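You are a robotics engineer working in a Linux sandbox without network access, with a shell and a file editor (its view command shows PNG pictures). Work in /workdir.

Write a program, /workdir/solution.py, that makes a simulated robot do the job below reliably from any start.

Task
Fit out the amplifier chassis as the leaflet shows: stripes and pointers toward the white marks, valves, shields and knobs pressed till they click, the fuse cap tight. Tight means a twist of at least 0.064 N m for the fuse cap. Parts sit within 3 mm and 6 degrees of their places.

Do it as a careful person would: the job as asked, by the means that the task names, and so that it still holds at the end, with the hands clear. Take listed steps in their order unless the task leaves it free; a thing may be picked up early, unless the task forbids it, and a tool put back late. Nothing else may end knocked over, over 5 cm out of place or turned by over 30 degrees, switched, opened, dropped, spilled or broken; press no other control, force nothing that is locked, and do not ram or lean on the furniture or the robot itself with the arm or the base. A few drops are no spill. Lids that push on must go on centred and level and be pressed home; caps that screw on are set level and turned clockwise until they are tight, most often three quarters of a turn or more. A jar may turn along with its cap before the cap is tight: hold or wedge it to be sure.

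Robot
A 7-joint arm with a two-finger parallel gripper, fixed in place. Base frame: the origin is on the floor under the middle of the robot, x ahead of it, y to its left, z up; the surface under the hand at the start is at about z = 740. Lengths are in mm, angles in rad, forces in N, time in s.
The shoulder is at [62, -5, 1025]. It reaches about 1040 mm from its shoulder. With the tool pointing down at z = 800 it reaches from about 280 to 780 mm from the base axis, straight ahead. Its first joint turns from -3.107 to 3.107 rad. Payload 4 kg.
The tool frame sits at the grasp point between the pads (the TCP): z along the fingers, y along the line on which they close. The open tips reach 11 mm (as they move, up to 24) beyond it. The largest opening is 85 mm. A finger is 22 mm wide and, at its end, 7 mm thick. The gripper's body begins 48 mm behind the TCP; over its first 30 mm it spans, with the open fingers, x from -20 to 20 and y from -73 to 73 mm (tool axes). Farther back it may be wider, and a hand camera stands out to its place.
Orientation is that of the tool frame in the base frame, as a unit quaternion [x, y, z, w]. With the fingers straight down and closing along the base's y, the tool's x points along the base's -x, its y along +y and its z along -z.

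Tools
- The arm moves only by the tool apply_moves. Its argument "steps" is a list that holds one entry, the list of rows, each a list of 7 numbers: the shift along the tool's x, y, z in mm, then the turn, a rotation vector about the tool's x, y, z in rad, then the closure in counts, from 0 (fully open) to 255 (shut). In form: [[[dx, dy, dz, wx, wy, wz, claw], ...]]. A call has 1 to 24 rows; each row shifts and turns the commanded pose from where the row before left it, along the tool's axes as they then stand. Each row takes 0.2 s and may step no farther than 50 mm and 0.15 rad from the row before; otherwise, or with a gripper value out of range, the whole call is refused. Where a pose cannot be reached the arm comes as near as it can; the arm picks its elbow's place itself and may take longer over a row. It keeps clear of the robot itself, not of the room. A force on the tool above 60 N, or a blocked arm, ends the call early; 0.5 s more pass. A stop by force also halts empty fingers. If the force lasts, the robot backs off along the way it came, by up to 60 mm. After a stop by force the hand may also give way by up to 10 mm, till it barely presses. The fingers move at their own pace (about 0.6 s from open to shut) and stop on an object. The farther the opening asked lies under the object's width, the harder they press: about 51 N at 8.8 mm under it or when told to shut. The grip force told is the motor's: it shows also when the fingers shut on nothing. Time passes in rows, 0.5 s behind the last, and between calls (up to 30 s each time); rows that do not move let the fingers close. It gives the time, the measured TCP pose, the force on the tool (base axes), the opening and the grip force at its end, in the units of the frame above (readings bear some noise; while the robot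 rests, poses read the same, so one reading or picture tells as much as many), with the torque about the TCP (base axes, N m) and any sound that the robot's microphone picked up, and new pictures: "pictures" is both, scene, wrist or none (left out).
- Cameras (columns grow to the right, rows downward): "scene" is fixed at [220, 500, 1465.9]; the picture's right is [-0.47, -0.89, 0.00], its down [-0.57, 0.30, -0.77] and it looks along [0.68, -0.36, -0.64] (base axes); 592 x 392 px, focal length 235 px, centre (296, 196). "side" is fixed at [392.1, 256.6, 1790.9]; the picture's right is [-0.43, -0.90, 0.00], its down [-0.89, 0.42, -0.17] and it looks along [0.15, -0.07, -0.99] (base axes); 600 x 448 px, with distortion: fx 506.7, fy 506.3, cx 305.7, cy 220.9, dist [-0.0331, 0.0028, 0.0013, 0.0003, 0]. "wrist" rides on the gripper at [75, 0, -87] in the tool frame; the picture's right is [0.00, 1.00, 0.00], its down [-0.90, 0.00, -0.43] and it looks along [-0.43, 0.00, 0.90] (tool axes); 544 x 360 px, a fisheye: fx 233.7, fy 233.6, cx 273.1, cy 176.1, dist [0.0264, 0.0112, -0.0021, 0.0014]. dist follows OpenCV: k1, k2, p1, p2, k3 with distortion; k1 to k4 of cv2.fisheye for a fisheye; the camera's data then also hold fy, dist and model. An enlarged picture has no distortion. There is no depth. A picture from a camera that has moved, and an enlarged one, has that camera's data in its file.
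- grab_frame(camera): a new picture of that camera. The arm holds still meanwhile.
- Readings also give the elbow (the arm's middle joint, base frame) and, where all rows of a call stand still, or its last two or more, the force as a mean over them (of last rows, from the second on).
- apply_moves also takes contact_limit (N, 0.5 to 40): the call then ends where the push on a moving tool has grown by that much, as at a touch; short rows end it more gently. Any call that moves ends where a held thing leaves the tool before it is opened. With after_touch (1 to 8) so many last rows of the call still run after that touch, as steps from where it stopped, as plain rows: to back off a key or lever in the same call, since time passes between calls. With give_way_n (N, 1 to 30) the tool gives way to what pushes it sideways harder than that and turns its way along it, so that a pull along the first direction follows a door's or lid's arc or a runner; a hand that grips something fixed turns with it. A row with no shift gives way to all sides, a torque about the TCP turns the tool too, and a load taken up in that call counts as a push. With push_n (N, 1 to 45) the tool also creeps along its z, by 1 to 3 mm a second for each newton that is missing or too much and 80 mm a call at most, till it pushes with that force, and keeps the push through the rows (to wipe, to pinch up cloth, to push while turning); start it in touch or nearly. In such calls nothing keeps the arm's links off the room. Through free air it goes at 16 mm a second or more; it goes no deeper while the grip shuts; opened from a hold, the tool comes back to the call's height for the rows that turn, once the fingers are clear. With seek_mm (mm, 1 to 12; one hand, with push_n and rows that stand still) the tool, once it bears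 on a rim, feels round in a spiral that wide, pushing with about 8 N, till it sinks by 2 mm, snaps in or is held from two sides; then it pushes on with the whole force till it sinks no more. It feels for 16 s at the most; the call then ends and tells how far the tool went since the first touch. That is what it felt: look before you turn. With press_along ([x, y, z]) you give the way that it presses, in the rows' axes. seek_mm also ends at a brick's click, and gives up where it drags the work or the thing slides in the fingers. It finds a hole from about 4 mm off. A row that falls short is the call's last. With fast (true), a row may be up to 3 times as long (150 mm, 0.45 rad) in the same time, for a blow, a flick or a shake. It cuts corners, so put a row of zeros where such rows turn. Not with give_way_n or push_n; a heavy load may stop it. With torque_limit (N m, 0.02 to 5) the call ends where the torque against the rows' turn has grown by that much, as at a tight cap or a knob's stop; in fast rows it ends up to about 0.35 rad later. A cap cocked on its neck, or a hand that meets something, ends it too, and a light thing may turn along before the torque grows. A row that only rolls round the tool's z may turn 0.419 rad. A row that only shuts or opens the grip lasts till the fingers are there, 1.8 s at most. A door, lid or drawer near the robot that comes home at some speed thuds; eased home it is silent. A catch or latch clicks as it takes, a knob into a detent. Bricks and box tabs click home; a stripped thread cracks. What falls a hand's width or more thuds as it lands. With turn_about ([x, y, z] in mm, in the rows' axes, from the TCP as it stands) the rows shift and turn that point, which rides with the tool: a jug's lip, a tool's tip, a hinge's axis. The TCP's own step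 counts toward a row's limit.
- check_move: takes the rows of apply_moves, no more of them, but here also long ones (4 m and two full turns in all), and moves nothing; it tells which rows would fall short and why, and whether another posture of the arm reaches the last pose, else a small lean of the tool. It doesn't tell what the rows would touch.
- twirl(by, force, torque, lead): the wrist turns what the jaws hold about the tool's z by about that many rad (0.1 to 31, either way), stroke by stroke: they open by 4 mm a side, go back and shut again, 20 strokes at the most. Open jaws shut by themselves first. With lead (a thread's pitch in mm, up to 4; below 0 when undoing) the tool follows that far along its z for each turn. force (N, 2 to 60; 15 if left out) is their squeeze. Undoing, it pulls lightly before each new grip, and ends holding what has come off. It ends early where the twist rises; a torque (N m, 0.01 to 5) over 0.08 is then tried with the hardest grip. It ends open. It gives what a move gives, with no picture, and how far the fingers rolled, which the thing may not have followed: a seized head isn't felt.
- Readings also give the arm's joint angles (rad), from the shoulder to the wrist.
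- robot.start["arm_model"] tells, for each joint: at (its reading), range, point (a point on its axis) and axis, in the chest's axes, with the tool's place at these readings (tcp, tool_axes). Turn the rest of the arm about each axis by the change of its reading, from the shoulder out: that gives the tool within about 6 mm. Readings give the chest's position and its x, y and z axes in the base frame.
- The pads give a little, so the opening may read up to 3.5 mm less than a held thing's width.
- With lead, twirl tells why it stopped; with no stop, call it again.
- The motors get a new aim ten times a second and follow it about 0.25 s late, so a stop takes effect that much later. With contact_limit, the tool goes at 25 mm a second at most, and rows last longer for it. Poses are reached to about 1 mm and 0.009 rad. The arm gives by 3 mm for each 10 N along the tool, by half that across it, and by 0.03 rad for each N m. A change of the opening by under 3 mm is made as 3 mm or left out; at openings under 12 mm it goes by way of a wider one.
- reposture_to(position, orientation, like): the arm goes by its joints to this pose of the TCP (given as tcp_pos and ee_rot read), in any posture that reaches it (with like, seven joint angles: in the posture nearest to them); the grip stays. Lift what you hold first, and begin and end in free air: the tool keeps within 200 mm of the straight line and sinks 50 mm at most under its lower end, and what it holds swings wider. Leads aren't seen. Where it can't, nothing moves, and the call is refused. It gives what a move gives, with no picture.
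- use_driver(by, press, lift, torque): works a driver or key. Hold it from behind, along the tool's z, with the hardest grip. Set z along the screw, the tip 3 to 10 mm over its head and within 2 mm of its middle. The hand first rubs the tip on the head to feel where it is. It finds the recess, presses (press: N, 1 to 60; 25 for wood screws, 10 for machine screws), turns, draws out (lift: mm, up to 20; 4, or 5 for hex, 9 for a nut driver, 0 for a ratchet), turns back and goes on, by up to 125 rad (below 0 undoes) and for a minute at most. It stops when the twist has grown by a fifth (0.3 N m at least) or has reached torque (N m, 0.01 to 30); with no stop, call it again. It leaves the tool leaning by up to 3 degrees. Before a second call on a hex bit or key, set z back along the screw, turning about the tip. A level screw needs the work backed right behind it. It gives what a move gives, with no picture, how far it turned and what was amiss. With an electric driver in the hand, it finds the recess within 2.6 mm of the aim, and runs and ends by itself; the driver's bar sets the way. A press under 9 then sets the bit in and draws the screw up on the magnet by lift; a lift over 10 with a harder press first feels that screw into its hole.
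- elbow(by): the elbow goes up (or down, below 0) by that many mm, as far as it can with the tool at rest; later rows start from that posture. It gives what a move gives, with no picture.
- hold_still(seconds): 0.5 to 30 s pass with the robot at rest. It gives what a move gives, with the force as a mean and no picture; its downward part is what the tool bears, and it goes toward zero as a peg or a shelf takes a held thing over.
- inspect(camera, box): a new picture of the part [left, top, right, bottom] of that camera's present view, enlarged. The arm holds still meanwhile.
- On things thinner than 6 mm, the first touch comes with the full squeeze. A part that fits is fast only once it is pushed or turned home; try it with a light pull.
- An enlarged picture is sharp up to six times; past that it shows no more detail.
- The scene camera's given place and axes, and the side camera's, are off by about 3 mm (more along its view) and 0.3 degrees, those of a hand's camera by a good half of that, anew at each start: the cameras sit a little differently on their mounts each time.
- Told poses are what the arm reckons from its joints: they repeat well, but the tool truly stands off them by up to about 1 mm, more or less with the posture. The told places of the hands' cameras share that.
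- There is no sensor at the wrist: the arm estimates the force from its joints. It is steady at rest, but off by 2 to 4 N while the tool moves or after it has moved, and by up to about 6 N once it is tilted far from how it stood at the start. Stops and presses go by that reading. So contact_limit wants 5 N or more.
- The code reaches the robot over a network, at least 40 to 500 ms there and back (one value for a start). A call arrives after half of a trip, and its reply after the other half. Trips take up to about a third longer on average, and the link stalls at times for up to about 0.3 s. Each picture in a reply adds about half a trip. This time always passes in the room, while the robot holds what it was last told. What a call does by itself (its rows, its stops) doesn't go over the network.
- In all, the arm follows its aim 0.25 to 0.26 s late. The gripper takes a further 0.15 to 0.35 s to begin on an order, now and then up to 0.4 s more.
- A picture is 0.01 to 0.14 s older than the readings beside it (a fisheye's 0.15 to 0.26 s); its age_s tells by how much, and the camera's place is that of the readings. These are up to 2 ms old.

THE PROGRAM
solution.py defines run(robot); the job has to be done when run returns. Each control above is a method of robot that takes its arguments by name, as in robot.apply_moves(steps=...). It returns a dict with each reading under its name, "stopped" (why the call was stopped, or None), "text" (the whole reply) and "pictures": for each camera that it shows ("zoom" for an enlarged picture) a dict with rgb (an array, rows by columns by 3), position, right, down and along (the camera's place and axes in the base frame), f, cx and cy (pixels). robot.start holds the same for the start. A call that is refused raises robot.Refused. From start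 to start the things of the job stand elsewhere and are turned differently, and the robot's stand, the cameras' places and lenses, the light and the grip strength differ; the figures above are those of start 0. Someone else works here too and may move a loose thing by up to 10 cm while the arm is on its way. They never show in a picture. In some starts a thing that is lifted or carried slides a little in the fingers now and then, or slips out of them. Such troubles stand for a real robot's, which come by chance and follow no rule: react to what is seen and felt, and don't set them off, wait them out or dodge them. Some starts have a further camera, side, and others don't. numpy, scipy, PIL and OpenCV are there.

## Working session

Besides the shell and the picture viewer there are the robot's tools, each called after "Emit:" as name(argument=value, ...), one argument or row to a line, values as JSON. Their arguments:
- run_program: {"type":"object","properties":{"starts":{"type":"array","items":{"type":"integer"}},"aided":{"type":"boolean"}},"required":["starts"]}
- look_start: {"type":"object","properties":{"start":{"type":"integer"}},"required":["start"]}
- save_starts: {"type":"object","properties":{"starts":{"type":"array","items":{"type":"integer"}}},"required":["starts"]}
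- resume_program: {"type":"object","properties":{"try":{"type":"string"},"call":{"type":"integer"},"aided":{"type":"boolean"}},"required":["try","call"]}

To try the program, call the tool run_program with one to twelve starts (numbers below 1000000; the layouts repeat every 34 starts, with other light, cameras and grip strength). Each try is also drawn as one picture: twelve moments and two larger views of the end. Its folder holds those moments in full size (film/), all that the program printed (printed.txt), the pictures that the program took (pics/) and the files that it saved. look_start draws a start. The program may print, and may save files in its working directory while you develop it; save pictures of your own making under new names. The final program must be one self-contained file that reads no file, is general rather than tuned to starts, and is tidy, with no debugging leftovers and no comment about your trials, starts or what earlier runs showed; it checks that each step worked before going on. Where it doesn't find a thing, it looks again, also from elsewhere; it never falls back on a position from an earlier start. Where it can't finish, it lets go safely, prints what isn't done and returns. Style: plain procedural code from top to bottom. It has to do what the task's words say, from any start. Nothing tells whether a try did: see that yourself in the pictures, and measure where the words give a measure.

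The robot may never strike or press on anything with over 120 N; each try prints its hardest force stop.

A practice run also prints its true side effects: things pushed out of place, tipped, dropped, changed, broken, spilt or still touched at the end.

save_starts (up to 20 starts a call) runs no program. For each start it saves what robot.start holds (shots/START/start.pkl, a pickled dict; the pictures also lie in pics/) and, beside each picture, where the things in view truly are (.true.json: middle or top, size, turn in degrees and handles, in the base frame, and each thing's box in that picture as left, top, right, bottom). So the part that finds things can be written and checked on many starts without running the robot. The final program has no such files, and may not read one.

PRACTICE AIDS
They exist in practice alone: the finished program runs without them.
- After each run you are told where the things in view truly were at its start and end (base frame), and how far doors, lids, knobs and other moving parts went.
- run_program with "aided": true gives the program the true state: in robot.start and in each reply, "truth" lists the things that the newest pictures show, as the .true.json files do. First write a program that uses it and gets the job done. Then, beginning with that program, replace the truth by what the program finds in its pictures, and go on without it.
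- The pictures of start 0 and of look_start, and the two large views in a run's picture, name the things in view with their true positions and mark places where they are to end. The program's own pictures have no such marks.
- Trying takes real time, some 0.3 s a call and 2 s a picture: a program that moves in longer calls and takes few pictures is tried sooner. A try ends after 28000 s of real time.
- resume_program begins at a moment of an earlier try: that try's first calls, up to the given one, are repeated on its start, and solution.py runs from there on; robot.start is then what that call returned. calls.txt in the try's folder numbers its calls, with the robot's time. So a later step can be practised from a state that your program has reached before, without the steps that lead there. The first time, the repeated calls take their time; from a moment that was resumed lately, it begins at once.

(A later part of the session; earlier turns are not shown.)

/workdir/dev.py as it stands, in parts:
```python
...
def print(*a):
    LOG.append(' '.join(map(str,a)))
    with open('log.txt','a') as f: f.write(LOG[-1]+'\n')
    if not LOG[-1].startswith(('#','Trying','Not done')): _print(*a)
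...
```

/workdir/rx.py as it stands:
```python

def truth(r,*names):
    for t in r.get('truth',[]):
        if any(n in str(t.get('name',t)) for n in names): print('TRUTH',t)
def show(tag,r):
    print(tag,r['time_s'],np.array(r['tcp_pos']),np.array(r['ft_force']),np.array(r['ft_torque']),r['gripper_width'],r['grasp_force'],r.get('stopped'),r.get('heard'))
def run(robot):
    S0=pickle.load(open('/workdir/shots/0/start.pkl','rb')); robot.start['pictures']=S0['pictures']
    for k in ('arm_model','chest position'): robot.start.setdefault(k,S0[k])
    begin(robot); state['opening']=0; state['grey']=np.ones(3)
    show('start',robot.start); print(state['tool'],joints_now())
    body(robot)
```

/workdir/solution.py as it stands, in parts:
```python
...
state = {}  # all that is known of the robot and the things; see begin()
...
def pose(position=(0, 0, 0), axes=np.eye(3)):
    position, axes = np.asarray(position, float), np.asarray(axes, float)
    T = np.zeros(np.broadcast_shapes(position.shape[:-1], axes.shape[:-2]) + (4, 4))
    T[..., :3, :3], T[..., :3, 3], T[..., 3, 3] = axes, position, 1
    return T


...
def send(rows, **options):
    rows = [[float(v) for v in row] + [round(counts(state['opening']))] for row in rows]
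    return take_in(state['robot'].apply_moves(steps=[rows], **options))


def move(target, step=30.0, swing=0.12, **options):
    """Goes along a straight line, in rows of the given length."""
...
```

Emit:
resume_program(
  try="033_start287",
  call=754,
  aided=true,
)

```text
start 287: the program ran to its end; ended at 1485 s after 6 calls; force stops 0; side effects: none; picture: runs/035_start287/film.png
truly, at the start (base frame, mm): amplifier chassis middle [648.0, 67.0, 789.0], turned -170.0 degrees; power valve middle [710.0, 342.0, 793.0], turned -93.0 degrees; power valve middle [707.0, 270.0, 755.0], turned 26.0 degrees; rectifier valve middle [778.0, 339.0, 800.0], turned -93.0 degrees; preamp valve middle [758.0, 263.0, 750.0], turned -16.0 degrees; valve shield middle [654.0, -175.0, 761.0], turned 31.0 degrees; preamp valve middle [645.0, 412.0, 783.0], turned -93.0 degrees; valve shield middle [516.0, -182.0, 754.0], turned -13.0 degrees; preamp valve middle [655.0, 276.0, 750.0], turned -40.0 degrees; valve shield middle [670.0, -118.0, 761.0], turned 36.0 degrees; pointer knob middle [812.0, -168.0, 758.0], turned -39.0 degrees; pointer knob middle [680.0, -253.0, 753.0], turned 177.0 degrees; fuse cap middle [727.0, -216.0, 757.0], turned -43.0 degrees
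truly, at the end (base frame, mm): amplifier chassis middle [648.0, 67.0, 789.0], turned -170.0 degrees; power valve middle [717.0, 37.0, 831.0], turned -170.0 degrees; power valve middle [657.0, 25.0, 831.0], turned -170.0 degrees; rectifier valve middle [595.0, 16.0, 839.0], turned -170.0 degrees; preamp valve middle [666.0, 106.0, 818.0], turned -132.0 degrees; valve shield middle [776.0, 124.0, 819.0], turned -63.0 degrees; preamp valve middle [721.0, 115.0, 818.0], turned 105.0 degrees; valve shield middle [666.0, 105.0, 819.0], turned 114.0 degrees; preamp valve middle [776.0, 125.0, 818.0], turned -48.0 degrees; valve shield middle [721.0, 115.0, 819.0], turned 44.0 degrees; pointer knob middle [811.0, -168.0, 758.0], turned -39.0 degrees; pointer knob middle [680.0, -253.0, 753.0], turned 177.0 degrees; fuse cap middle [506.0, 77.0, 818.0], turned -169.0 degrees; shield board middle [709.0, -177.0, 749.0], turned -92.0 degrees; valve rack middle [712.0, 375.0, 750.0], turned -93.0 degrees
start 1480.9 [504.9  77.5 832.8] [ 0.4 -0.9  1.2] [0.1  0.07 0.07] 18.4 43.1 stopped in row 8: the force on the tool changed by as much as was asked; the commanded pose now lies on the row's line, as far along as the tool got None
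[[  0.99   0.17  -0.01 504.9 ]
 [  0.17  -0.99  -0.    77.5 ]
 [ -0.01  -0.    -1.   832.8 ]
 [  0.     0.     0.     1.  ]] [ 0.18  0.6   0.01  1.79 -0.01  0.76  0.01]
TRUTH {'name': 'fuse cap', 'centre': [505.0, 77.0, 819.0], 'size': [19.0, 19.0, 18.0], 'yaw': -169.0, 'tilt': 0, 'foot_top_z': [810.0, 828.0]}
TRUTH {'name': 'amplifier chassis', 'centre': [648.0, 67.0, 789.0], 'size': [340.0, 170.0, 98.0], 'yaw': -170.0, 'tilt': 0, 'foot_top_z': [740.0, 838.0]}
TRUTH {'name': 'fuse cap', 'centre': [505.0, 77.0, 819.0], 'size': [19.0, 19.0, 18.0], 'yaw': -169.0, 'tilt': 0, 'foot_top_z': [810.0, 828.0]}
open 1482.6 [504.9  77.5 832.8] [ 0.6 -0.8  1. ] [0.09 0.08 0.06] 30.0 0.1 None None
TRUTH {'name': 'fuse cap', 'centre': [506.0, 77.0, 818.0], 'size': [19.0, 19.0, 18.0], 'yaw': -169.0, 'tilt': 13, 'foot_top_z': [806.0, 829.0]}
back 1484.3 [505.2  77.6 873.5] [ 0.9 -0.5 -1.1] [ 0.07  0.08 -0.11] 30.0 0.1 None None
TRUTH {'name': 'fuse cap', 'centre': [506.0, 77.0, 818.0], 'size': [19.0, 19.0, 18.0], 'yaw': -169.0, 'tilt': 13, 'foot_top_z': [806.0, 829.0]}
```

```bash
cd /workdir && cp final_030.py solution.py; d=$(ls -d runs/*_start287 | tail -1); echo $d; cat $d/printed.txt; ls $d/pics | tail -20
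```

```text
runs/035_start287
start 1480.9 [504.9  77.5 832.8] [ 0.4 -0.9  1.2] [0.1  0.07 0.07] 18.4 43.1 stopped in row 8: the force on the tool changed by as much as was asked; the commanded pose now lies on the row's line, as far along as the tool got None
[[  0.99   0.17  -0.01 504.9 ]
 [  0.17  -0.99  -0.    77.5 ]
 [ -0.01  -0.    -1.   832.8 ]
 [  0.     0.     0.     1.  ]] [ 0.18  0.6   0.01  1.79 -0.01  0.76  0.01]
TRUTH {'name': 'fuse cap', 'centre': [505.0, 77.0, 819.0], 'size': [19.0, 19.0, 18.0], 'yaw': -169.0, 'tilt': 0, 'foot_top_z': [810.0, 828.0]}
TRUTH {'name': 'amplifier chassis', 'centre': [648.0, 67.0, 789.0], 'size': [340.0, 170.0, 98.0], 'yaw': -170.0, 'tilt': 0, 'foot_top_z': [740.0, 838.0]}
TRUTH {'name': 'fuse cap', 'centre': [505.0, 77.0, 819.0], 'size': [19.0, 19.0, 18.0], 'yaw': -169.0, 'tilt': 0, 'foot_top_z': [810.0, 828.0]}
open 1482.6 [504.9  77.5 832.8] [ 0.6 -0.8  1. ] [0.09 0.08 0.06] 30.0 0.1 None None
TRUTH {'name': 'fuse cap', 'centre': [506.0, 77.0, 818.0], 'size': [19.0, 19.0, 18.0], 'yaw': -169.0, 'tilt': 13, 'foot_top_z': [806.0, 829.0]}
back 1484.3 [505.2  77.6 873.5] [ 0.9 -0.5 -1.1] [ 0.07  0.08 -0.11] 30.0 0.1 None None
TRUTH {'name': 'fuse cap', 'centre': [506.0, 77.0, 818.0], 'size': [19.0, 19.0, 18.0], 'yaw': -169.0, 'tilt': 13, 'foot_top_z': [806.0, 829.0]}
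814_zoom.json
814_zoom.png
815_wrist.json
815_wrist.png
816_wrist.json
816_wrist.png
817_zoom.json
817_zoom.png
818_scene.json
818_scene.png
818_wrist.json
818_wrist.png
819_zoom.json
819_zoom.png
```

```bash
cd /workdir
cat > rb287.py <<'E'
def body(robot):
    for k in range(2):
        down=(-state['tool'][2,:3]).tolist()
        r=send([[0]*6],push_n=10,seek_mm=4,press_along=down,pictures='wrist'); show('seek',r); print(r.get('the tool went since the first touch')); truth(r,'fuse')
        r=send([[0]*6]*4,push_n=2,press_along=down,pictures='wrist'); show('ease',r); truth(r,'fuse')
        r=move(state['tool'],contact_limit=9,pictures='wrist'); show('stay',r); truth(r,'fuse')
    state['opening']=30.3
    r=send([[0]*6],pictures='wrist'); show('open',r); truth(r,'fuse')
    r=move(state['tool'] @ pose(-40 * Z), step=12,pictures='wrist'); show('back',r); truth(r,'fuse')
E
cat src/*.py dev.py rx.py rb287.py > solution.py; python3 -m py_compile solution.py
```

```text
(no output)
```

Emit:
resume_program(
  try="033_start287",
  call=754,
  aided=true,
)

```text
start 287: the program ran to its end; ended at 1517 s after 8 calls; force stops 0; side effects: none; picture: runs/036_start287/film.png
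truly, at the start (base frame, mm): amplifier chassis middle [648.0, 67.0, 789.0], turned -170.0 degrees; power valve middle [710.0, 342.0, 793.0], turned -93.0 degrees; power valve middle [707.0, 270.0, 755.0], turned 26.0 degrees; rectifier valve middle [778.0, 339.0, 800.0], turned -93.0 degrees; preamp valve middle [758.0, 263.0, 750.0], turned -16.0 degrees; valve shield middle [654.0, -175.0, 761.0], turned 31.0 degrees; preamp valve middle [645.0, 412.0, 783.0], turned -93.0 degrees; valve shield middle [516.0, -182.0, 754.0], turned -13.0 degrees; preamp valve middle [655.0, 276.0, 750.0], turned -40.0 degrees; valve shield middle [670.0, -118.0, 761.0], turned 36.0 degrees; pointer knob middle [812.0, -168.0, 758.0], turned -39.0 degrees; pointer knob middle [680.0, -253.0, 753.0], turned 177.0 degrees; fuse cap middle [727.0, -216.0, 757.0], turned -43.0 degrees
truly, at the end (base frame, mm): amplifier chassis middle [648.0, 67.0, 789.0], turned -170.0 degrees; power valve middle [717.0, 37.0, 831.0], turned -170.0 degrees; power valve middle [657.0, 25.0, 831.0], turned -170.0 degrees; rectifier valve middle [595.0, 16.0, 839.0], turned -170.0 degrees; valve shield middle [776.0, 124.0, 819.0], turned -63.0 degrees; valve shield middle [666.0, 105.0, 819.0], turned 114.0 degrees; valve shield middle [721.0, 115.0, 819.0], turned 44.0 degrees; pointer knob middle [811.0, -168.0, 758.0], turned -39.0 degrees; pointer knob middle [680.0, -253.0, 753.0], turned 177.0 degrees; fuse cap middle [501.0, 77.0, 816.0], turned -171.0 degrees; shield board middle [709.0, -177.0, 749.0], turned -92.0 degrees; valve rack middle [712.0, 375.0, 750.0], turned -93.0 degrees
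start 1480.9 [504.9  77.5 832.8] [ 0.4 -0.9  1.2] [0.1  0.07 0.07] 18.4 43.1 stopped in row 8: the force on the tool changed by as much as was asked; the commanded pose now lies on the row's line, as far along as the tool got None
[[  0.99   0.17  -0.01 504.9 ]
 [  0.17  -0.99  -0.    77.5 ]
 [ -0.01  -0.    -1.   832.8 ]
 [  0.     0.     0.     1.  ]] [ 0.18  0.6   0.01  1.79 -0.01  0.76  0.01]
seek 1492.4 [500.8  77.2 829.7] [1.4 0.2 0.8] [-0.1   0.19  0.03] 18.4 43.3 stopped in row 1: it sank and bears again, or is held from two sides; the commanded pose is now the measured one None
[-4.0, -0.4, -3.2]
TRUTH {'name': 'fuse cap', 'centre': [501.0, 77.0, 816.0], 'size': [19.0, 19.0, 18.0], 'yaw': -169.0, 'tilt': 0, 'foot_top_z': [807.0, 825.0]}
ease 1493.9 [500.8  77.2 829.7] [1.  0.2 3.1] [-0.08  0.2   0.03] 18.4 42.7 None None
TRUTH {'name': 'fuse cap', 'centre': [501.0, 77.0, 816.0], 'size': [19.0, 19.0, 18.0], 'yaw': -169.0, 'tilt': 0, 'foot_top_z': [807.0, 825.0]}
stay 1494.8 [500.8  77.2 829.7] [1.  0.2 3.1] [-0.12  0.19  0.04] 18.4 42.7 None None
TRUTH {'name': 'fuse cap', 'centre': [501.0, 77.0, 816.0], 'size': [19.0, 19.0, 18.0], 'yaw': -169.0, 'tilt': 0, 'foot_top_z': [807.0, 825.0]}
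seek 1512.1 [500.8  77.2 829.1] [ 3.2 -2.4  7.7] [0.18 0.22 0.02] 18.4 43.0 None None
[-0.1, 0.0, -0.7]
TRUTH {'name': 'fuse cap', 'centre': [501.0, 77.0, 816.0], 'size': [19.0, 19.0, 18.0], 'yaw': -171.0, 'tilt': 0, 'foot_top_z': [807.0, 825.0]}
ease 1513.6 [500.8  77.2 829.1] [ 4.7 -2.   2. ] [0.17 0.13 0.04] 18.4 42.7 None None
TRUTH {'name': 'fuse cap', 'centre': [501.0, 77.0, 816.0], 'size': [19.0, 19.0, 18.0], 'yaw': -171.0, 'tilt': 0, 'foot_top_z': [807.0, 825.0]}
stay 1514.5 [500.8  77.2 829.1] [ 4.6 -2.1  2. ] [0.16 0.12 0.01] 18.4 43.2 None None
TRUTH {'name': 'fuse cap', 'centre': [501.0, 77.0, 816.0], 'size': [19.0, 19.0, 18.0], 'yaw': -171.0, 'tilt': 0, 'foot_top_z': [807.0, 825.0]}
open 1515.8 [499.2  78.7 828.6] [ 1.6 -0.8  0.2] [0.16 0.2  0.06] 30.0 0.0 None None
TRUTH {'name': 'fuse cap', 'centre': [501.0, 77.0, 816.0], 'size': [19.0, 19.0, 18.0], 'yaw': -171.0, 'tilt': 0, 'foot_top_z': [807.0, 825.0]}
back 1517.3 [499.4  78.4 868.5] [ 1.5 -1.4 -0.7] [ 0.24  0.16 -0.03] 30.0 0.0 None None
TRUTH {'name': 'fuse cap', 'centre': [501.0, 77.0, 816.0], 'size': [19.0, 19.0, 18.0], 'yaw': -171.0, 'tilt': 0, 'foot_top_z': [807.0, 825.0]}
```

```bash
cd /workdir && cp final_030.py solution.py; d=$(ls -d runs/*_start287 | tail -1); echo $d; cut -c1-260 $d/printed.txt | head -12; grep -h -A3 "touched.*" runs/022_start171/log.txt | grep -B2 -A3 sought | cut -c1-250
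```

```text
runs/036_start287
start 1480.9 [504.9  77.5 832.8] [ 0.4 -0.9  1.2] [0.1  0.07 0.07] 18.4 43.1 stopped in row 8: the force on the tool changed by as much as was asked; the commanded pose now lies on the row's line, as far along as the tool got None
[[  0.99   0.17  -0.01 504.9 ]
 [  0.17  -0.99  -0.    77.5 ]
 [ -0.01  -0.    -1.   832.8 ]
 [  0.     0.     0.     1.  ]] [ 0.18  0.6   0.01  1.79 -0.01  0.76  0.01]
seek 1492.4 [500.8  77.2 829.7] [1.4 0.2 0.8] [-0.1   0.19  0.03] 18.4 43.3 stopped in row 1: it sank and bears again, or is held from two sides; the commanded pose is now the measured one None
[-4.0, -0.4, -3.2]
TRUTH {'name': 'fuse cap', 'centre': [501.0, 77.0, 816.0], 'size': [19.0, 19.0, 18.0], 'yaw': -169.0, 'tilt': 0, 'foot_top_z': [807.0, 825.0]}
ease 1493.9 [500.8  77.2 829.7] [1.  0.2 3.1] [-0.08  0.2   0.03] 18.4 42.7 None None
TRUTH {'name': 'fuse cap', 'centre': [501.0, 77.0, 816.0], 'size': [19.0, 19.0, 18.0], 'yaw': -169.0, 'tilt': 0, 'foot_top_z': [807.0, 825.0]}
stay 1494.8 [500.8  77.2 829.7] [1.  0.2 3.1] [-0.12  0.19  0.04] 18.4 42.7 None None
TRUTH {'name': 'fuse cap', 'centre': [501.0, 77.0, 816.0], 'size': [19.0, 19.0, 18.0], 'yaw': -169.0, 'tilt': 0, 'foot_top_z': [807.0, 825.0]}
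--
#185 c476 t987 r920/100 touched 8.09 [-0.58 -0.31]
#186 c477 t993 r933/100 sought 1.67 stopped in row 1: it sank and bears again, or is held from two sides; the commanded pose i [-0.8, -3.1, -6.6]
#187 c480 t996 r939/100 lean 12 [ 0.3 -0.3 -0.1] [-0.4, 0.3, 10.5] 
#188 c481 t997 r942/100 lean 20 [ 0.2 -0.4 -0.2] [-0.6, 0.3, 15.6] 
--
--
--
#266 c657 t1304 r1270/131 touched 3.56 [0.58 0.08]
#267 c658 t1314 r1293/131 sought 0.35 stopped in row 1: it sank and bears again, or is held from two sides; the commanded pose i [0.6, -2.6, -3.3]
#268 c662 t1317 r1301/131 grip cap [0.58 0.59 0.35] 0 61.71 <0.1 0.1 0.3 z(-0.01 -0.00 1.00) yaw0.0> <466.3 310.9 806.1 z(0.01 0.01 1.00) yaw-101.1>
#269 c662 t1317 r1301/131 height False <-2.3 1.4 0.6 z(0.00 -0.01 1.00) yaw119.9>
--
--
--
#387 c991 t2076 r2001/266 touched 12.76 [ 0.65 -0.27]
#388 c992 t2078 r2006/266 sought 2.28 stopped in row 1: it sank and bears again, or is held from two sides; the commanded pose i [-0.6, -1.4, -10.2]
#389 c995 t2082 r2014/267 lean 12 [ 0.2 -0.1 -1.2] [0.3, -2.7, 8.8] 
#390 c996 t2083 r2017/267 lean 20 [ 0.3 -0.1 -1.3] [-0.2, -3.1, 17.6] 
```

```bash
cd /workdir; md5sum solution.py final_030.py; wc -l src/*.py; cat src/i_work.py
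```

```text
3e9c01298faa594b249a64e44adcf241  solution.py
3e9c01298faa594b249a64e44adcf241  final_030.py
    83 src/a_head.py
   123 src/b_shapes.py
   180 src/b_views.py
   125 src/c_arm.py
   195 src/d_moves.py
    69 src/e_camera.py
   236 src/f_fit.py
   483 src/g_find.py
   253 src/h_plan.py
   465 src/i_work.py
  2212 total


# ---------------------------------------------------------------- handling the parts

def widest_opening(tool, width, solids):
    """How far the fingers can open around a part of that width."""
    openings = np.minimum(width + np.array([12, 9, 7, 5]), 85)
    return next((opening for opening in openings if hand_room(tool[None], opening, solids)[0] > 2), openings[-1])


def approach(tool):
    """Goes from above to a tool pose, the last stretch along the fingers. Tells whether it got there, or all but."""
    for backs in ((40, 8), ()):
        if not any(move(tool @ pose(-back * Z), step=10, contact_limit=9)['stopped'] for back in backs):
            settle(tool)
        if not state['reply']['stopped']:
            break
        note('met', (inverse(tool) @ state['tool'])[:3, 3], state['reply']['ft_force'])
        send([[0, 0, -1.5, 0, 0, 0]])
        if not 3 < np.linalg.norm(state['tool'][:3, 3] - tool[:3, 3]) < 42:
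            break
    return np.linalg.norm(state['tool'][:3, 3] - tool[:3, 3]) < 3


def reach_for(part, hold, width):
    """Brings the open fingers round the part, after a last look at it. Gives the part's pose in the tool's frame."""
    kind, tool = part['kind'], part['pose'] @ hold
    for looks in range(2):
        set_fingers(widest_opening(tool, width, scene_solids(part)))
        go_near(tool, 40, 0)
        seen = still_there(part, [snap(centre_of(part), LENGTH[kind] + 60)], 0.5 * LIKELY[kind])
        if seen is not None:
            tool = shifted(tool, (carry(seen, middle_of(kind)) - centre_of(part)) * (0.8, 0.8, 0))
        if seen is not None or looks:
            break
        if still_there(part, close_views(part, 2), 0.8 * SURE[kind]) is None:
            examine(part)
            raise Trouble('the %s is no longer where it was' % kind)
    if not approach(tool):
        withdraw(40, 0)
        examine(part)
        raise Trouble('the hand met something on its way to the %s' % kind)
    if kind == 'fuse' and not stands(part):
        move(shifted(state['tool'], -3 * Z), step=1, contact_limit=6)
    return shifted(inverse(hold), (inverse(state['tool']) @ tool)[:3, 3] * (1, 0, 1))


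def pick(part, grasp):
    """Grasps the part, checks the grip by its width, and lifts it."""
    table = grasps(part['kind'])
    hold, width = table['tool'][grasp], table['width'][grasp[1]]
    part['misses'].append((part['pose'] @ hold)[:3, :3])
    grip, opening = reach_for(part, hold, width), state['opening']
    gripped = set_fingers(0)['gripper_width']
    note('gripped', part['kind'], gripped, width)
    if not width - 3.6 < gripped < width + 3:
        set_fingers(opening)
        withdraw(40, 0)
        examine(part)
        raise Trouble('the fingers did not close on the %s as planned' % part['kind'])
    part['misses'].clear()
    state.update({'held': part, 'grip': grip, 'hold width': width})
    withdraw(0, 40)


def measure_grip(trust):
    """Looks at how the part sits between the fingers. A slip has to suit the picture that many times better than none."""
    kind, place = state['held']['kind'], state['tool'] @ state['grip']
    views = [snap(carry(place, middle_of(kind)), LENGTH[kind] + 40)]
    cover(views, solids_of(state['chassis']))
    tool, pads = views[0]['tool'], (tip_reach(state['hold width']) - 8) * Z
    best = refine(kind, (tool @ state['grip'])[None], views, [1.5, 1, 1, 0.7, 0.5, 0.4, 0.4],
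                  freedom_of((0.8, 0.4, 0.8), (0.004, 0.012, 0.004), tool[:3, :3]))
    pitch = 1.2 if kind == 'fuse' else 3
    x, z, swing = grid(np.arange(-12, 12.1, pitch), np.arange(-18, 18.1, pitch), np.arange(-88, 89, 2 + 2 * pitch) * DEG).T
    seeds = tool @ pose(pads + np.c_[x, 0 * x, z], spin(swing, Y)) @ pose(-pads) @ state['grip']
    seeds = seeds[(side_view(kind, inverse(tool) @ seeds) > 22 * DEG) | (LENGTH[kind] < 30)]
    best = np.r_[best, sift(kind, seeds, views, pitch / 2, 0.4, 60, freedom_of((2, 0.3, 2), (0.004, 0.06, 0.004), tool[:3, :3]))]
    grips, merit = inverse(tool) @ best, merit_of(kind, best, views, 0.4)
    slides = carry(inverse(grips), pads) - carry(inverse(state['grip']), pads)
    merit *= (np.sin(side_view(kind, grips)) / 0.7) ** (kind == 'fuse')
    merit /= 1 + np.sum((slides / (14, 14, 40)) ** 2, 1)
    plain = (merit > 0.2) & ((side_view(kind, grips) > 22 * DEG) | (LENGTH[kind] < 30))
    choice = np.argmax(np.r_[trust * merit[0], (merit * plain)[1:]])
    note('grip', kind, merit[:3], choice, side_view(kind, grips[choice]) / DEG, inverse(state['grip']) @ grips[choice], best[choice], views)
    if plain[choice]:
        state['grip'] = grips[choice]
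    if kind in STRIPED:
        signs, facing = stripe_signs(views[0], tool @ state['grip'])
        seen = np.max(signs * (facing > 0.5)) > 0.8
        note('stripe in hand', signs.max(), facing[np.argmax(signs)], facing[108], turn_to_stripe(signs ** 2 + 1e-9))
        if seen:
            state['grip'] = state['grip'] @ turn_to_stripe(signs ** 2)
        state['held']['marked'] = seen or (state['held']['marked'] and not choice)


def foot_height(place):
    return ((state['tool'] @ state['grip'])[:3, 3] - place[:3, 3])[2]


def let_go(place):
    """Opens the fingers, leaves the part at that place, and backs away."""
    part = state['held']
    set_fingers(widest_opening(state['tool'], state['hold width'], scene_solids()))
    part['pose'], state['held'] = place, None
    withdraw(40, 0)


def tool_for(place, rolls_freely):
    """The tool pose that brings the held part to the place, turned as little as may be."""
    if rolls_freely:
        off = place[:3, :3].T @ (state['tool'] @ state['grip'])[:3, :3]
        place = place @ pose(axes=spin(np.arctan2(off[1, 0] - off[0, 1], off[0, 0] + off[1, 1])))
    tool = place @ inverse(state['grip'])
    if hand_room(tool[None], state['hold width'], scene_solids())[0] < -1 or joints_like(tool, joints_now())[1][0] < 0:
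        raise Trouble('the %s has shifted too far in the fingers' % state['held']['kind'])
    return tool


def put_down(place):
    """Lowers the held part till it touches the table, lets go, and looks where it has come to rest."""
    part = state['held']
    go_near(place @ inverse(state['grip']), 0, 30)
    measure_grip(1.4)
    tool = tool_for(place, False)
    move(shifted(tool, 8 * Z), step=10, contact_limit=9)
    move(shifted(tool, -6 * Z), step=1.5, contact_limit=7)
    check_hold()
    note('put down', foot_height(place), state['reply']['ft_force'])
    let_go(state['tool'] @ state['grip'])
    if not examine(part):
        raise Trouble('the %s did not stay where it was put' % part['kind'])


def sight_seat(seat):
    """The seat's pose as it shows from where the hand is; None if the chassis seems to have moved."""
    chassis, part = state['chassis'], state['held']
    views = [snap(carry(chassis['pose'], [0.8 * seat['at'][0], 0.4 * seat['at'][1], 0]), 240)]
    cover(views, scene_solids(chassis)[1:] + solids_of(dict(part, pose=state['tool'] @ state['grip'])))
    fitted = refine('chassis', chassis['pose'][None], views, [2, 1.4, 1, 0.7, 0.5, 0.5], freedom_of((1.3, 1.3, 0.3), (0, 0, 0.003)))
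    edges, _, shown = agreement('chassis', fitted, views, 0.7)
    note('chassis', edges, shown, (inverse(chassis['pose']) @ fitted[0])[:3, 3], fitted[0], views)
    if edges[0] > 0.15:
        return fitted[0] @ inverse(chassis['pose']) @ seat_pose(seat)
    return seat_pose(seat) if edges[0] > 0.5 * shown[0] else None


def lower_into(tool, kind):
    """Lowers the held part till it touches, in legs that each make good the error of the one before."""
    for height in sorted({ENTRY[kind] + 15, ENTRY[kind] + 8, ENTRY[kind] + 3, min(ENTRY[kind], 14) + 3}, reverse=True):
        if state['tool'][2, 3] > tool[2, 3] + height and move(shifted(tool, height * Z), step=5, contact_limit=9)['stopped']:
            return
    note('poised', (state['tool'] @ state['grip'] - tool @ state['grip'])[:3, 3])
    move(shifted(tool, -2 * (kind != 'fuse') * Z), step=2.2, contact_limit=7)


def enter(place, kind, attempt):
    """Lowers the held part into its place and presses it home, feeling round for the way in. Tells whether it surely went in."""
    state['heard'] = ''
    tool = tool_for(place, kind not in KEYED)
    nudges = (1.3 + 0.65 * attempt) * heading((np.array([0, 3, 1, 4, 2, 5]) + attempt / 2) * 60 * DEG)
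    for nudge in [np.zeros(3), *nudges][:7 if kind in STRIPED else 1]:
        if nudge.any():
            move(shifted(state['tool'], 4 * Z))
            move(shifted(tool, nudge + (ENTRY[kind] + 9) * Z))
        lower_into(shifted(tool, nudge), kind)
        note('touched', foot_height(place), (state['tool'] @ state['grip'] - place)[:2, 3])
        if attempt and kind not in STRIPED and foot_height(place) > ENTERED[kind]:
            down = (-state['tool'][2, :3]).tolist()
            send([[0] * 6], push_n=10, seek_mm=1 + 2 * attempt, press_along=down)
            note('sought', foot_height(place), state['reply']['stopped'], state['reply'].get('the tool went since the first touch'))
            send([[0] * 6] * 4, push_n=2, press_along=down)
            move(shifted(tool, (state['tool'] @ state['grip'] - place)[:3, 3]), contact_limit=9)
        check_hold()
        sank = abs(foot_height(place)) < ENTERED[kind] and np.linalg.norm((state['tool'] @ state['grip'] - place)[:2, 3]) < 5
        if kind in ('fuse', 'cap'):
            return sank or press(tool[2, 3] + 2.5, -np.inf, 13, 13)
        forces = (12, 28) if kind in STRIPED else (19, 28 if kind in VALVES else 48)
        if press(tool[2, 3] - 5, tool[2, 3] + ENTERED[kind], *forces) or foot_height(place) < ENTERED[kind]:
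            break
    return sank or 'snap' in state['heard']


def install(seat, place):
    """Takes the held part to its seat and leaves it there, pressed home if the grip allows."""
    part, kind, hold = state['held'], seat['kind'], inverse(seat_pose(seat)) @ place
    for attempt in range(3):
        if not attempt or place is None:
            go_near(seat_pose(seat) @ hold @ inverse(state['grip']), 0, ENTRY[kind] + 20)
        measure_grip(1.15 if attempt else 1.4)
        if kind in STRIPED and not part['marked']:
            raise Trouble('the stripe of the %s valve is out of sight' % kind)
        place = sight_seat(seat)
        if place is None:
            relocate(state['chassis'])
            continue
        inside = enter(place, kind, attempt)
        if not inside:
            part['marked'] = False
            measure_grip(1.15 if kind not in ('fuse', 'cap') else 1.6)
            off = inverse(place) @ state['tool'] @ state['grip']
            inside = -8 < off[2, 3] < ENTERED[kind] and np.hypot(off[0, 3], off[1, 3]) < 2.8 and off[2, 2] > 0.99
        note('height', inside, state['heard'], inverse(place) @ state['tool'] @ state['grip'])
        if inside:
            let_go(place)
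            part['seat'], seat['part'], seat['done'] = seat, part, 'snap' in state['heard']
            return
        withdraw(0, ENTRY[kind] + 15)
    raise Trouble('the %s would not go into its seat' % kind)


def press_from_above(seat):
    """Presses a part that sits loosely in its seat with the shut finger tips."""
    part = seat['part']
    tools, merit = (array[0] for array in tip_poses(carry(part['pose'], LENGTH[part['kind']] * Z)[None], 0.0))
    gaps = hand_room(shifted(tools, -3 * Z), 0, scene_solids(*[other['part'] for other in state['seats'] if other['at'] == seat['at']]))
    merit = np.where(gaps > 1, merit + 0.2 * gaps + best_joints(tools, scene_solids(), 30)[1], -np.inf)
    if not np.isfinite(merit.max()):
        return
    tool = tools[np.argmax(merit)]
    set_fingers(0)
    go_near(tool, 0, 30)
    settle(shifted(tool, 6 * Z))
    state['heard'] = ''
    if move(shifted(tool, -9 * Z), step=2, contact_limit=7)['stopped']:
        seat['done'] = press(tool[2, 3] - 10, np.inf, 48, 48)
    withdraw(0, 30)


def screw_upright(part, hold):
    """Screws the cap down with the wrist. Tells whether it came tight; a cap that binds early is undone again."""
    reach_for(part, hold, 18.3)
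    rolled = 0.0
    for _ in range(3):
        reply = take_in(state['robot'].twirl(by=14, force=20, torque=0.1, lead=1.5))
        rolled += reply.get('fingers rolled', 0)
        note('twirl', reply.get('fingers rolled'), reply['stopped'], reply.get('heard'))
        if reply['stopped']:
            break
    if rolled < 4:
        take_in(state['robot'].twirl(by=-rolled - 1, force=20, lead=-1.5))
    return 'twist' in str(reply['stopped']) and rolled >= 4


def screw_aslant(part, hold, stroke):
    """Swings the leaning hand round the cap, stroke by stroke, in a light grip that slips on a tight cap. Tells whether it got that far."""
    axis = carry(reach_for(part, hold, 18.3), middle_of('cap'))
    start, rolled, rows = state['tool'], 0.0, int(np.ceil(stroke / 0.07))
    row = -stroke / rows * np.r_[1.5 / (2 * np.pi) * start[2, :3], start[2, :3]]
    for _ in range(int(24 / stroke)):
        set_fingers(14)
        note('closed', state['reply']['gripper_width'], state['reply']['grasp_force'], state['reply']['ft_force'], state['reply']['ft_torque'])
        send([row] * rows, turn_about=axis.tolist(), torque_limit=0.45)
        rolled += Rotation.from_matrix(start[:3, :3].T @ state['tool'][:3, :3]).magnitude()
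        note('stroke', rolled, state['reply']['stopped'], state['reply']['ft_force'], state['reply']['ft_torque'])
        set_fingers(30)
        if rolled > 16:
            return True
        move(shifted(start, -min(1.5 * rolled / (2 * np.pi), 3) * Z))
        settle(shifted(start, -min(1.5 * rolled / (2 * np.pi), 3) * Z))
    return False


def tighten(seat):
    """Screws the cap down till it is tight, with the hand upright if the arm reaches that far."""
    part, table = seat['part'], grasps('cap')
    merit = grasp_merit('cap', shifted(part['pose'], -4 * Z), scene_solids(part), 30, table['hold'] == 0) + table['worth']
    merit -= 0.1 * np.linalg.norm(table['tool'][..., :2, 3], axis=-1)
    for steps in (0, 6, 5, 4, 3, 2):
        least = np.min([np.roll(merit, k, 0) for k in range(steps + 1)], 0)
        least[(table['tool'][..., 2, 2] < -0.999) == bool(steps)] = -np.inf
        if np.isfinite(least.max()):
            hold = table['tool'][np.unravel_index(np.argmax(least), least.shape)]
            note('tighten', steps, least.max(), hold)
            seat['done'] = screw_aslant(part, hold, steps * 15 * DEG) if steps else screw_upright(part, hold)
            set_fingers(30)
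            return withdraw(0, 40)
    raise Trouble('the cap is out of reach')


def sits_in(seat):
    """Whether a close look shows the seat's part in it, turned the right way."""
    part, kind = seat['part'], seat['kind']
    if not examine(part, 0.6):
        return False
    off = inverse(seat_pose(seat)) @ part['pose']
    aside = np.linalg.norm(carry(off, (kind == 'fuse') * LENGTH[kind] * Z)[:2])
    note('sits', off)
    turned_right = kind not in KEYED or (abs(off[1, 0]) < 4 * DEG and off[0, 0] > 0 and (part['marked'] or kind not in STRIPED))
    return aside < 3.5 and off[2, 3] < ENTERED[kind] + 1 and stands(part) and turned_right


def finish(seat):
    """Completes a part that has been left in its seat."""
    part = state['busy with'] = seat['part']
    if not sits_in(seat):
        part['seat'] = seat['part'] = None
        raise Trouble('the %s does not sit right' % part['kind'])
    if part['kind'] == 'fuse':
        seat['done'] = True
    elif part['kind'] == 'cap':
        tighten(seat)
    else:
        press_from_above(seat)
    if not seat['done']:
        part['seat'] = seat['part'] = None
        raise Trouble('the %s did not go home' % part['kind'])


def push_out(part):
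    """Pushes a part that the hand cannot grasp into the open."""
    plan = plan_push(part)
    if plan is None:
        lose(part, centre_of(part))
        raise Trouble('the hand cannot get at the %s' % part['kind'])
    tool, shift = plan
    note('push', shift, tool)
    set_fingers(0)
    go_near(tool, 40, 0)
    if approach(tool):
        move(shifted(tool, shift), step=5, contact_limit=14)
        note('pushed', state['reply']['stopped'], state['tool'][:3, 3] - tool[:3, 3])
        move(shifted(state['tool'], -3 * unit(shift)))
    centre = centre_of(part) + 0.8 * (state['tool'][:3, 3] - tool[:3, 3]) * (1, 1, 0)
    withdraw(40, 0)
    lose(part, centre)
    part['misses'].clear()
    part['mishaps'] += 0.5


def choose_move(parts, seats):
    """A part and its plan: straight to a seat, else to a better resting pose, else a neighbour out of the way, else none."""
    for direct in (True, False):
        for part in parts:
            plan = plan_move(part, seats, direct)
            if plan is not None and (not direct or plan[0] > -1 - part['moves'] or part['kind'] == 'fuse'):
                return part, plan
    part = min(parts, key=lambda part: part['mishaps'])
    points = carry(part['pose'], skin(part['kind']))
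    for other in located():
        near = min(distance(points, solid).min() for solid in solids_of(other)) < 20
        if near and other is not part and other['seat'] is None and not stands(other):
            plan = plan_move(other, [], False)
            if plan is not None:
                return other, plan
    return part, None


def carry_out(part, grasp, place, seat):
    note('plan', part['kind'], grasp, grasps(part['kind'])['tool'][grasp], seat and seat['at'])
    part['moves'] += 1
    pick(part, grasp)
    if seat is None:
        put_down(place)
    else:
        install(seat, place)


def advance(seats):
    """Does the next thing that brings a part nearer to one of these open seats. Tells whether there was a part for them."""
    for seat in seats:
        if seat['part'] is not None:
            finish(seat)
            return True
    kinds = [seat['kind'] for seat in seats]
    for part in state['parts']:
        if ONLY and part['kind'] not in ONLY: continue
        while part['pose'] is None and (part['hunts'] < 2 or part['kind'] in kinds) and hunt(part):
            pass
    parts = sorted((part for part in located() if part['seat'] is None and part['kind'] in kinds),
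                   key=lambda part: (part['moves'], stands(part)))
    if not parts:
        return False
    part, plan = choose_move(parts, seats)
    state['busy with'] = part
    if plan is None:
        push_out(part)
    else:
        carry_out(part, *plan[1:])
    return True


def free_the_hand():
    """Lays down whatever the hand holds, as gently as it can, and raises the hand."""
    part = state['held']
    if part is not None:
        for spot in free_spots(state['tool'][:3, 3], 3):
            options = pose(spot, ROLLS[:, None] @ spin(np.arange(-90, 91, 15) * DEG, X) @ state['tool'][:3, :3]).reshape(-1, 4, 4)
            options = shifted(options, -(carry(options @ state['grip'], skin(part['kind']))[..., 2].min(1) - spot[2])[:, None] * Z)
            tilt = abs((options @ state['grip'])[:, 2, 2])
            merit = best_joints(options, scene_solids(), 40, joints_now())[1] - 6 * np.minimum(tilt, np.sqrt(np.maximum(1 - tilt ** 2, 0)))
            merit[hand_room(options, min(state['hold width'] + 8, 85), scene_solids()) < 1] = -np.inf
            if np.isfinite(merit.max()):
                try:
                    go_near(options[np.argmax(merit)], 0, 30)
                    break
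                except Trouble:
                    pass
    if state['held'] is not None:
        move(shifted(state['tool'], -250 * Z), step=5, contact_limit=7)
        let_go(state['tool'] @ state['grip'])
        examine(part)
    withdraw(0, 0)


# ---------------------------------------------------------------- the job

# the leaflet's steps, and what has to be in place under a part before it goes on
STEPS = (('rectifier', 'power'), ('preamp',), ('shield',), ('fuse',), ('cap',), ('knob',))
UNDER = {'shield': 'preamp', 'cap': 'fuse'}


def begin(robot):
    """Sets up what is known at the start."""
    seats = [dict(kind=kind, at=at, part=None, done=False) for kind, places in (
        ('rectifier', BIG_SOCKETS[2:]), ('power', BIG_SOCKETS[:2]), ('preamp', SMALL_SOCKETS), ('shield', SMALL_SOCKETS),
        ('fuse', [HOLDER]), ('cap', [HOLDER]), ('knob', SHAFTS)) for at in places]
    parts = [dict(kind=seat['kind'], pose=None, seat=None, hunts=0, mishaps=0, moves=0, misses=[]) for seat in seats]
    fixtures = {name: dict(kind=name, pose=None) for name in FIXTURES}
    state.clear()
    state.update(fixtures, robot=robot, seats=seats, parts=parts, things=list(fixtures.values()) + parts, cloths=[], held=None,
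                 opening=85, heard='', table=TABLE, headroom=290, lens=robot.start['pictures']['wrist'], eye_fix=np.eye(4),
                 hand_fix=np.zeros(3), aspects={}, grasps={}, dice=np.random.default_rng(0))
    state['hold width'], state['busy with'] = 0, parts[0]
    take_in(robot.start)
    state['shoulder'] = np.array(robot.start['chest position']) + robot.start['arm_model']['point'][0][0] * X
    state['eye'] = inverse(state['tool']) @ camera_pose(state['lens'])


def open_seats(kinds):
    """The seats for these kinds of part that are still to be filled and have all that goes under them."""
    waiting = [seat for seat in state['seats'] if not seat['done']]
    return [seat for seat in waiting if seat['kind'] in kinds
            and not any(other['at'] == seat['at'] and other['kind'] == UNDER.get(seat['kind']) for other in waiting)]


def work():
    """Takes the leaflet's steps in their order. After a mishap of any kind the hand is freed and the step is planned anew."""
    for kinds in STEPS:
        if ONLY and kinds[0] not in ONLY: continue
        for _ in range(30):
            checkpoint()
            if not open_seats(kinds):
                break
            try:
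                free_the_hand()
                if not advance(open_seats(kinds)):
                    break
            except Exception as trouble:
                print('Trying again: %s.' % trouble)
                state['busy with']['mishaps'] += 1


def run(robot):
    begin(robot)
    try:
        if not restore():
            survey()
        work()
    except (Trouble, robot.Refused) as trouble:
        print('Stopping: %s.' % trouble)
    free_the_hand()
    for seat in state['seats']:
        if not seat['done']:
            print('Not done: the %s at %s on the chassis.' % (seat['kind'], seat['at']))
```

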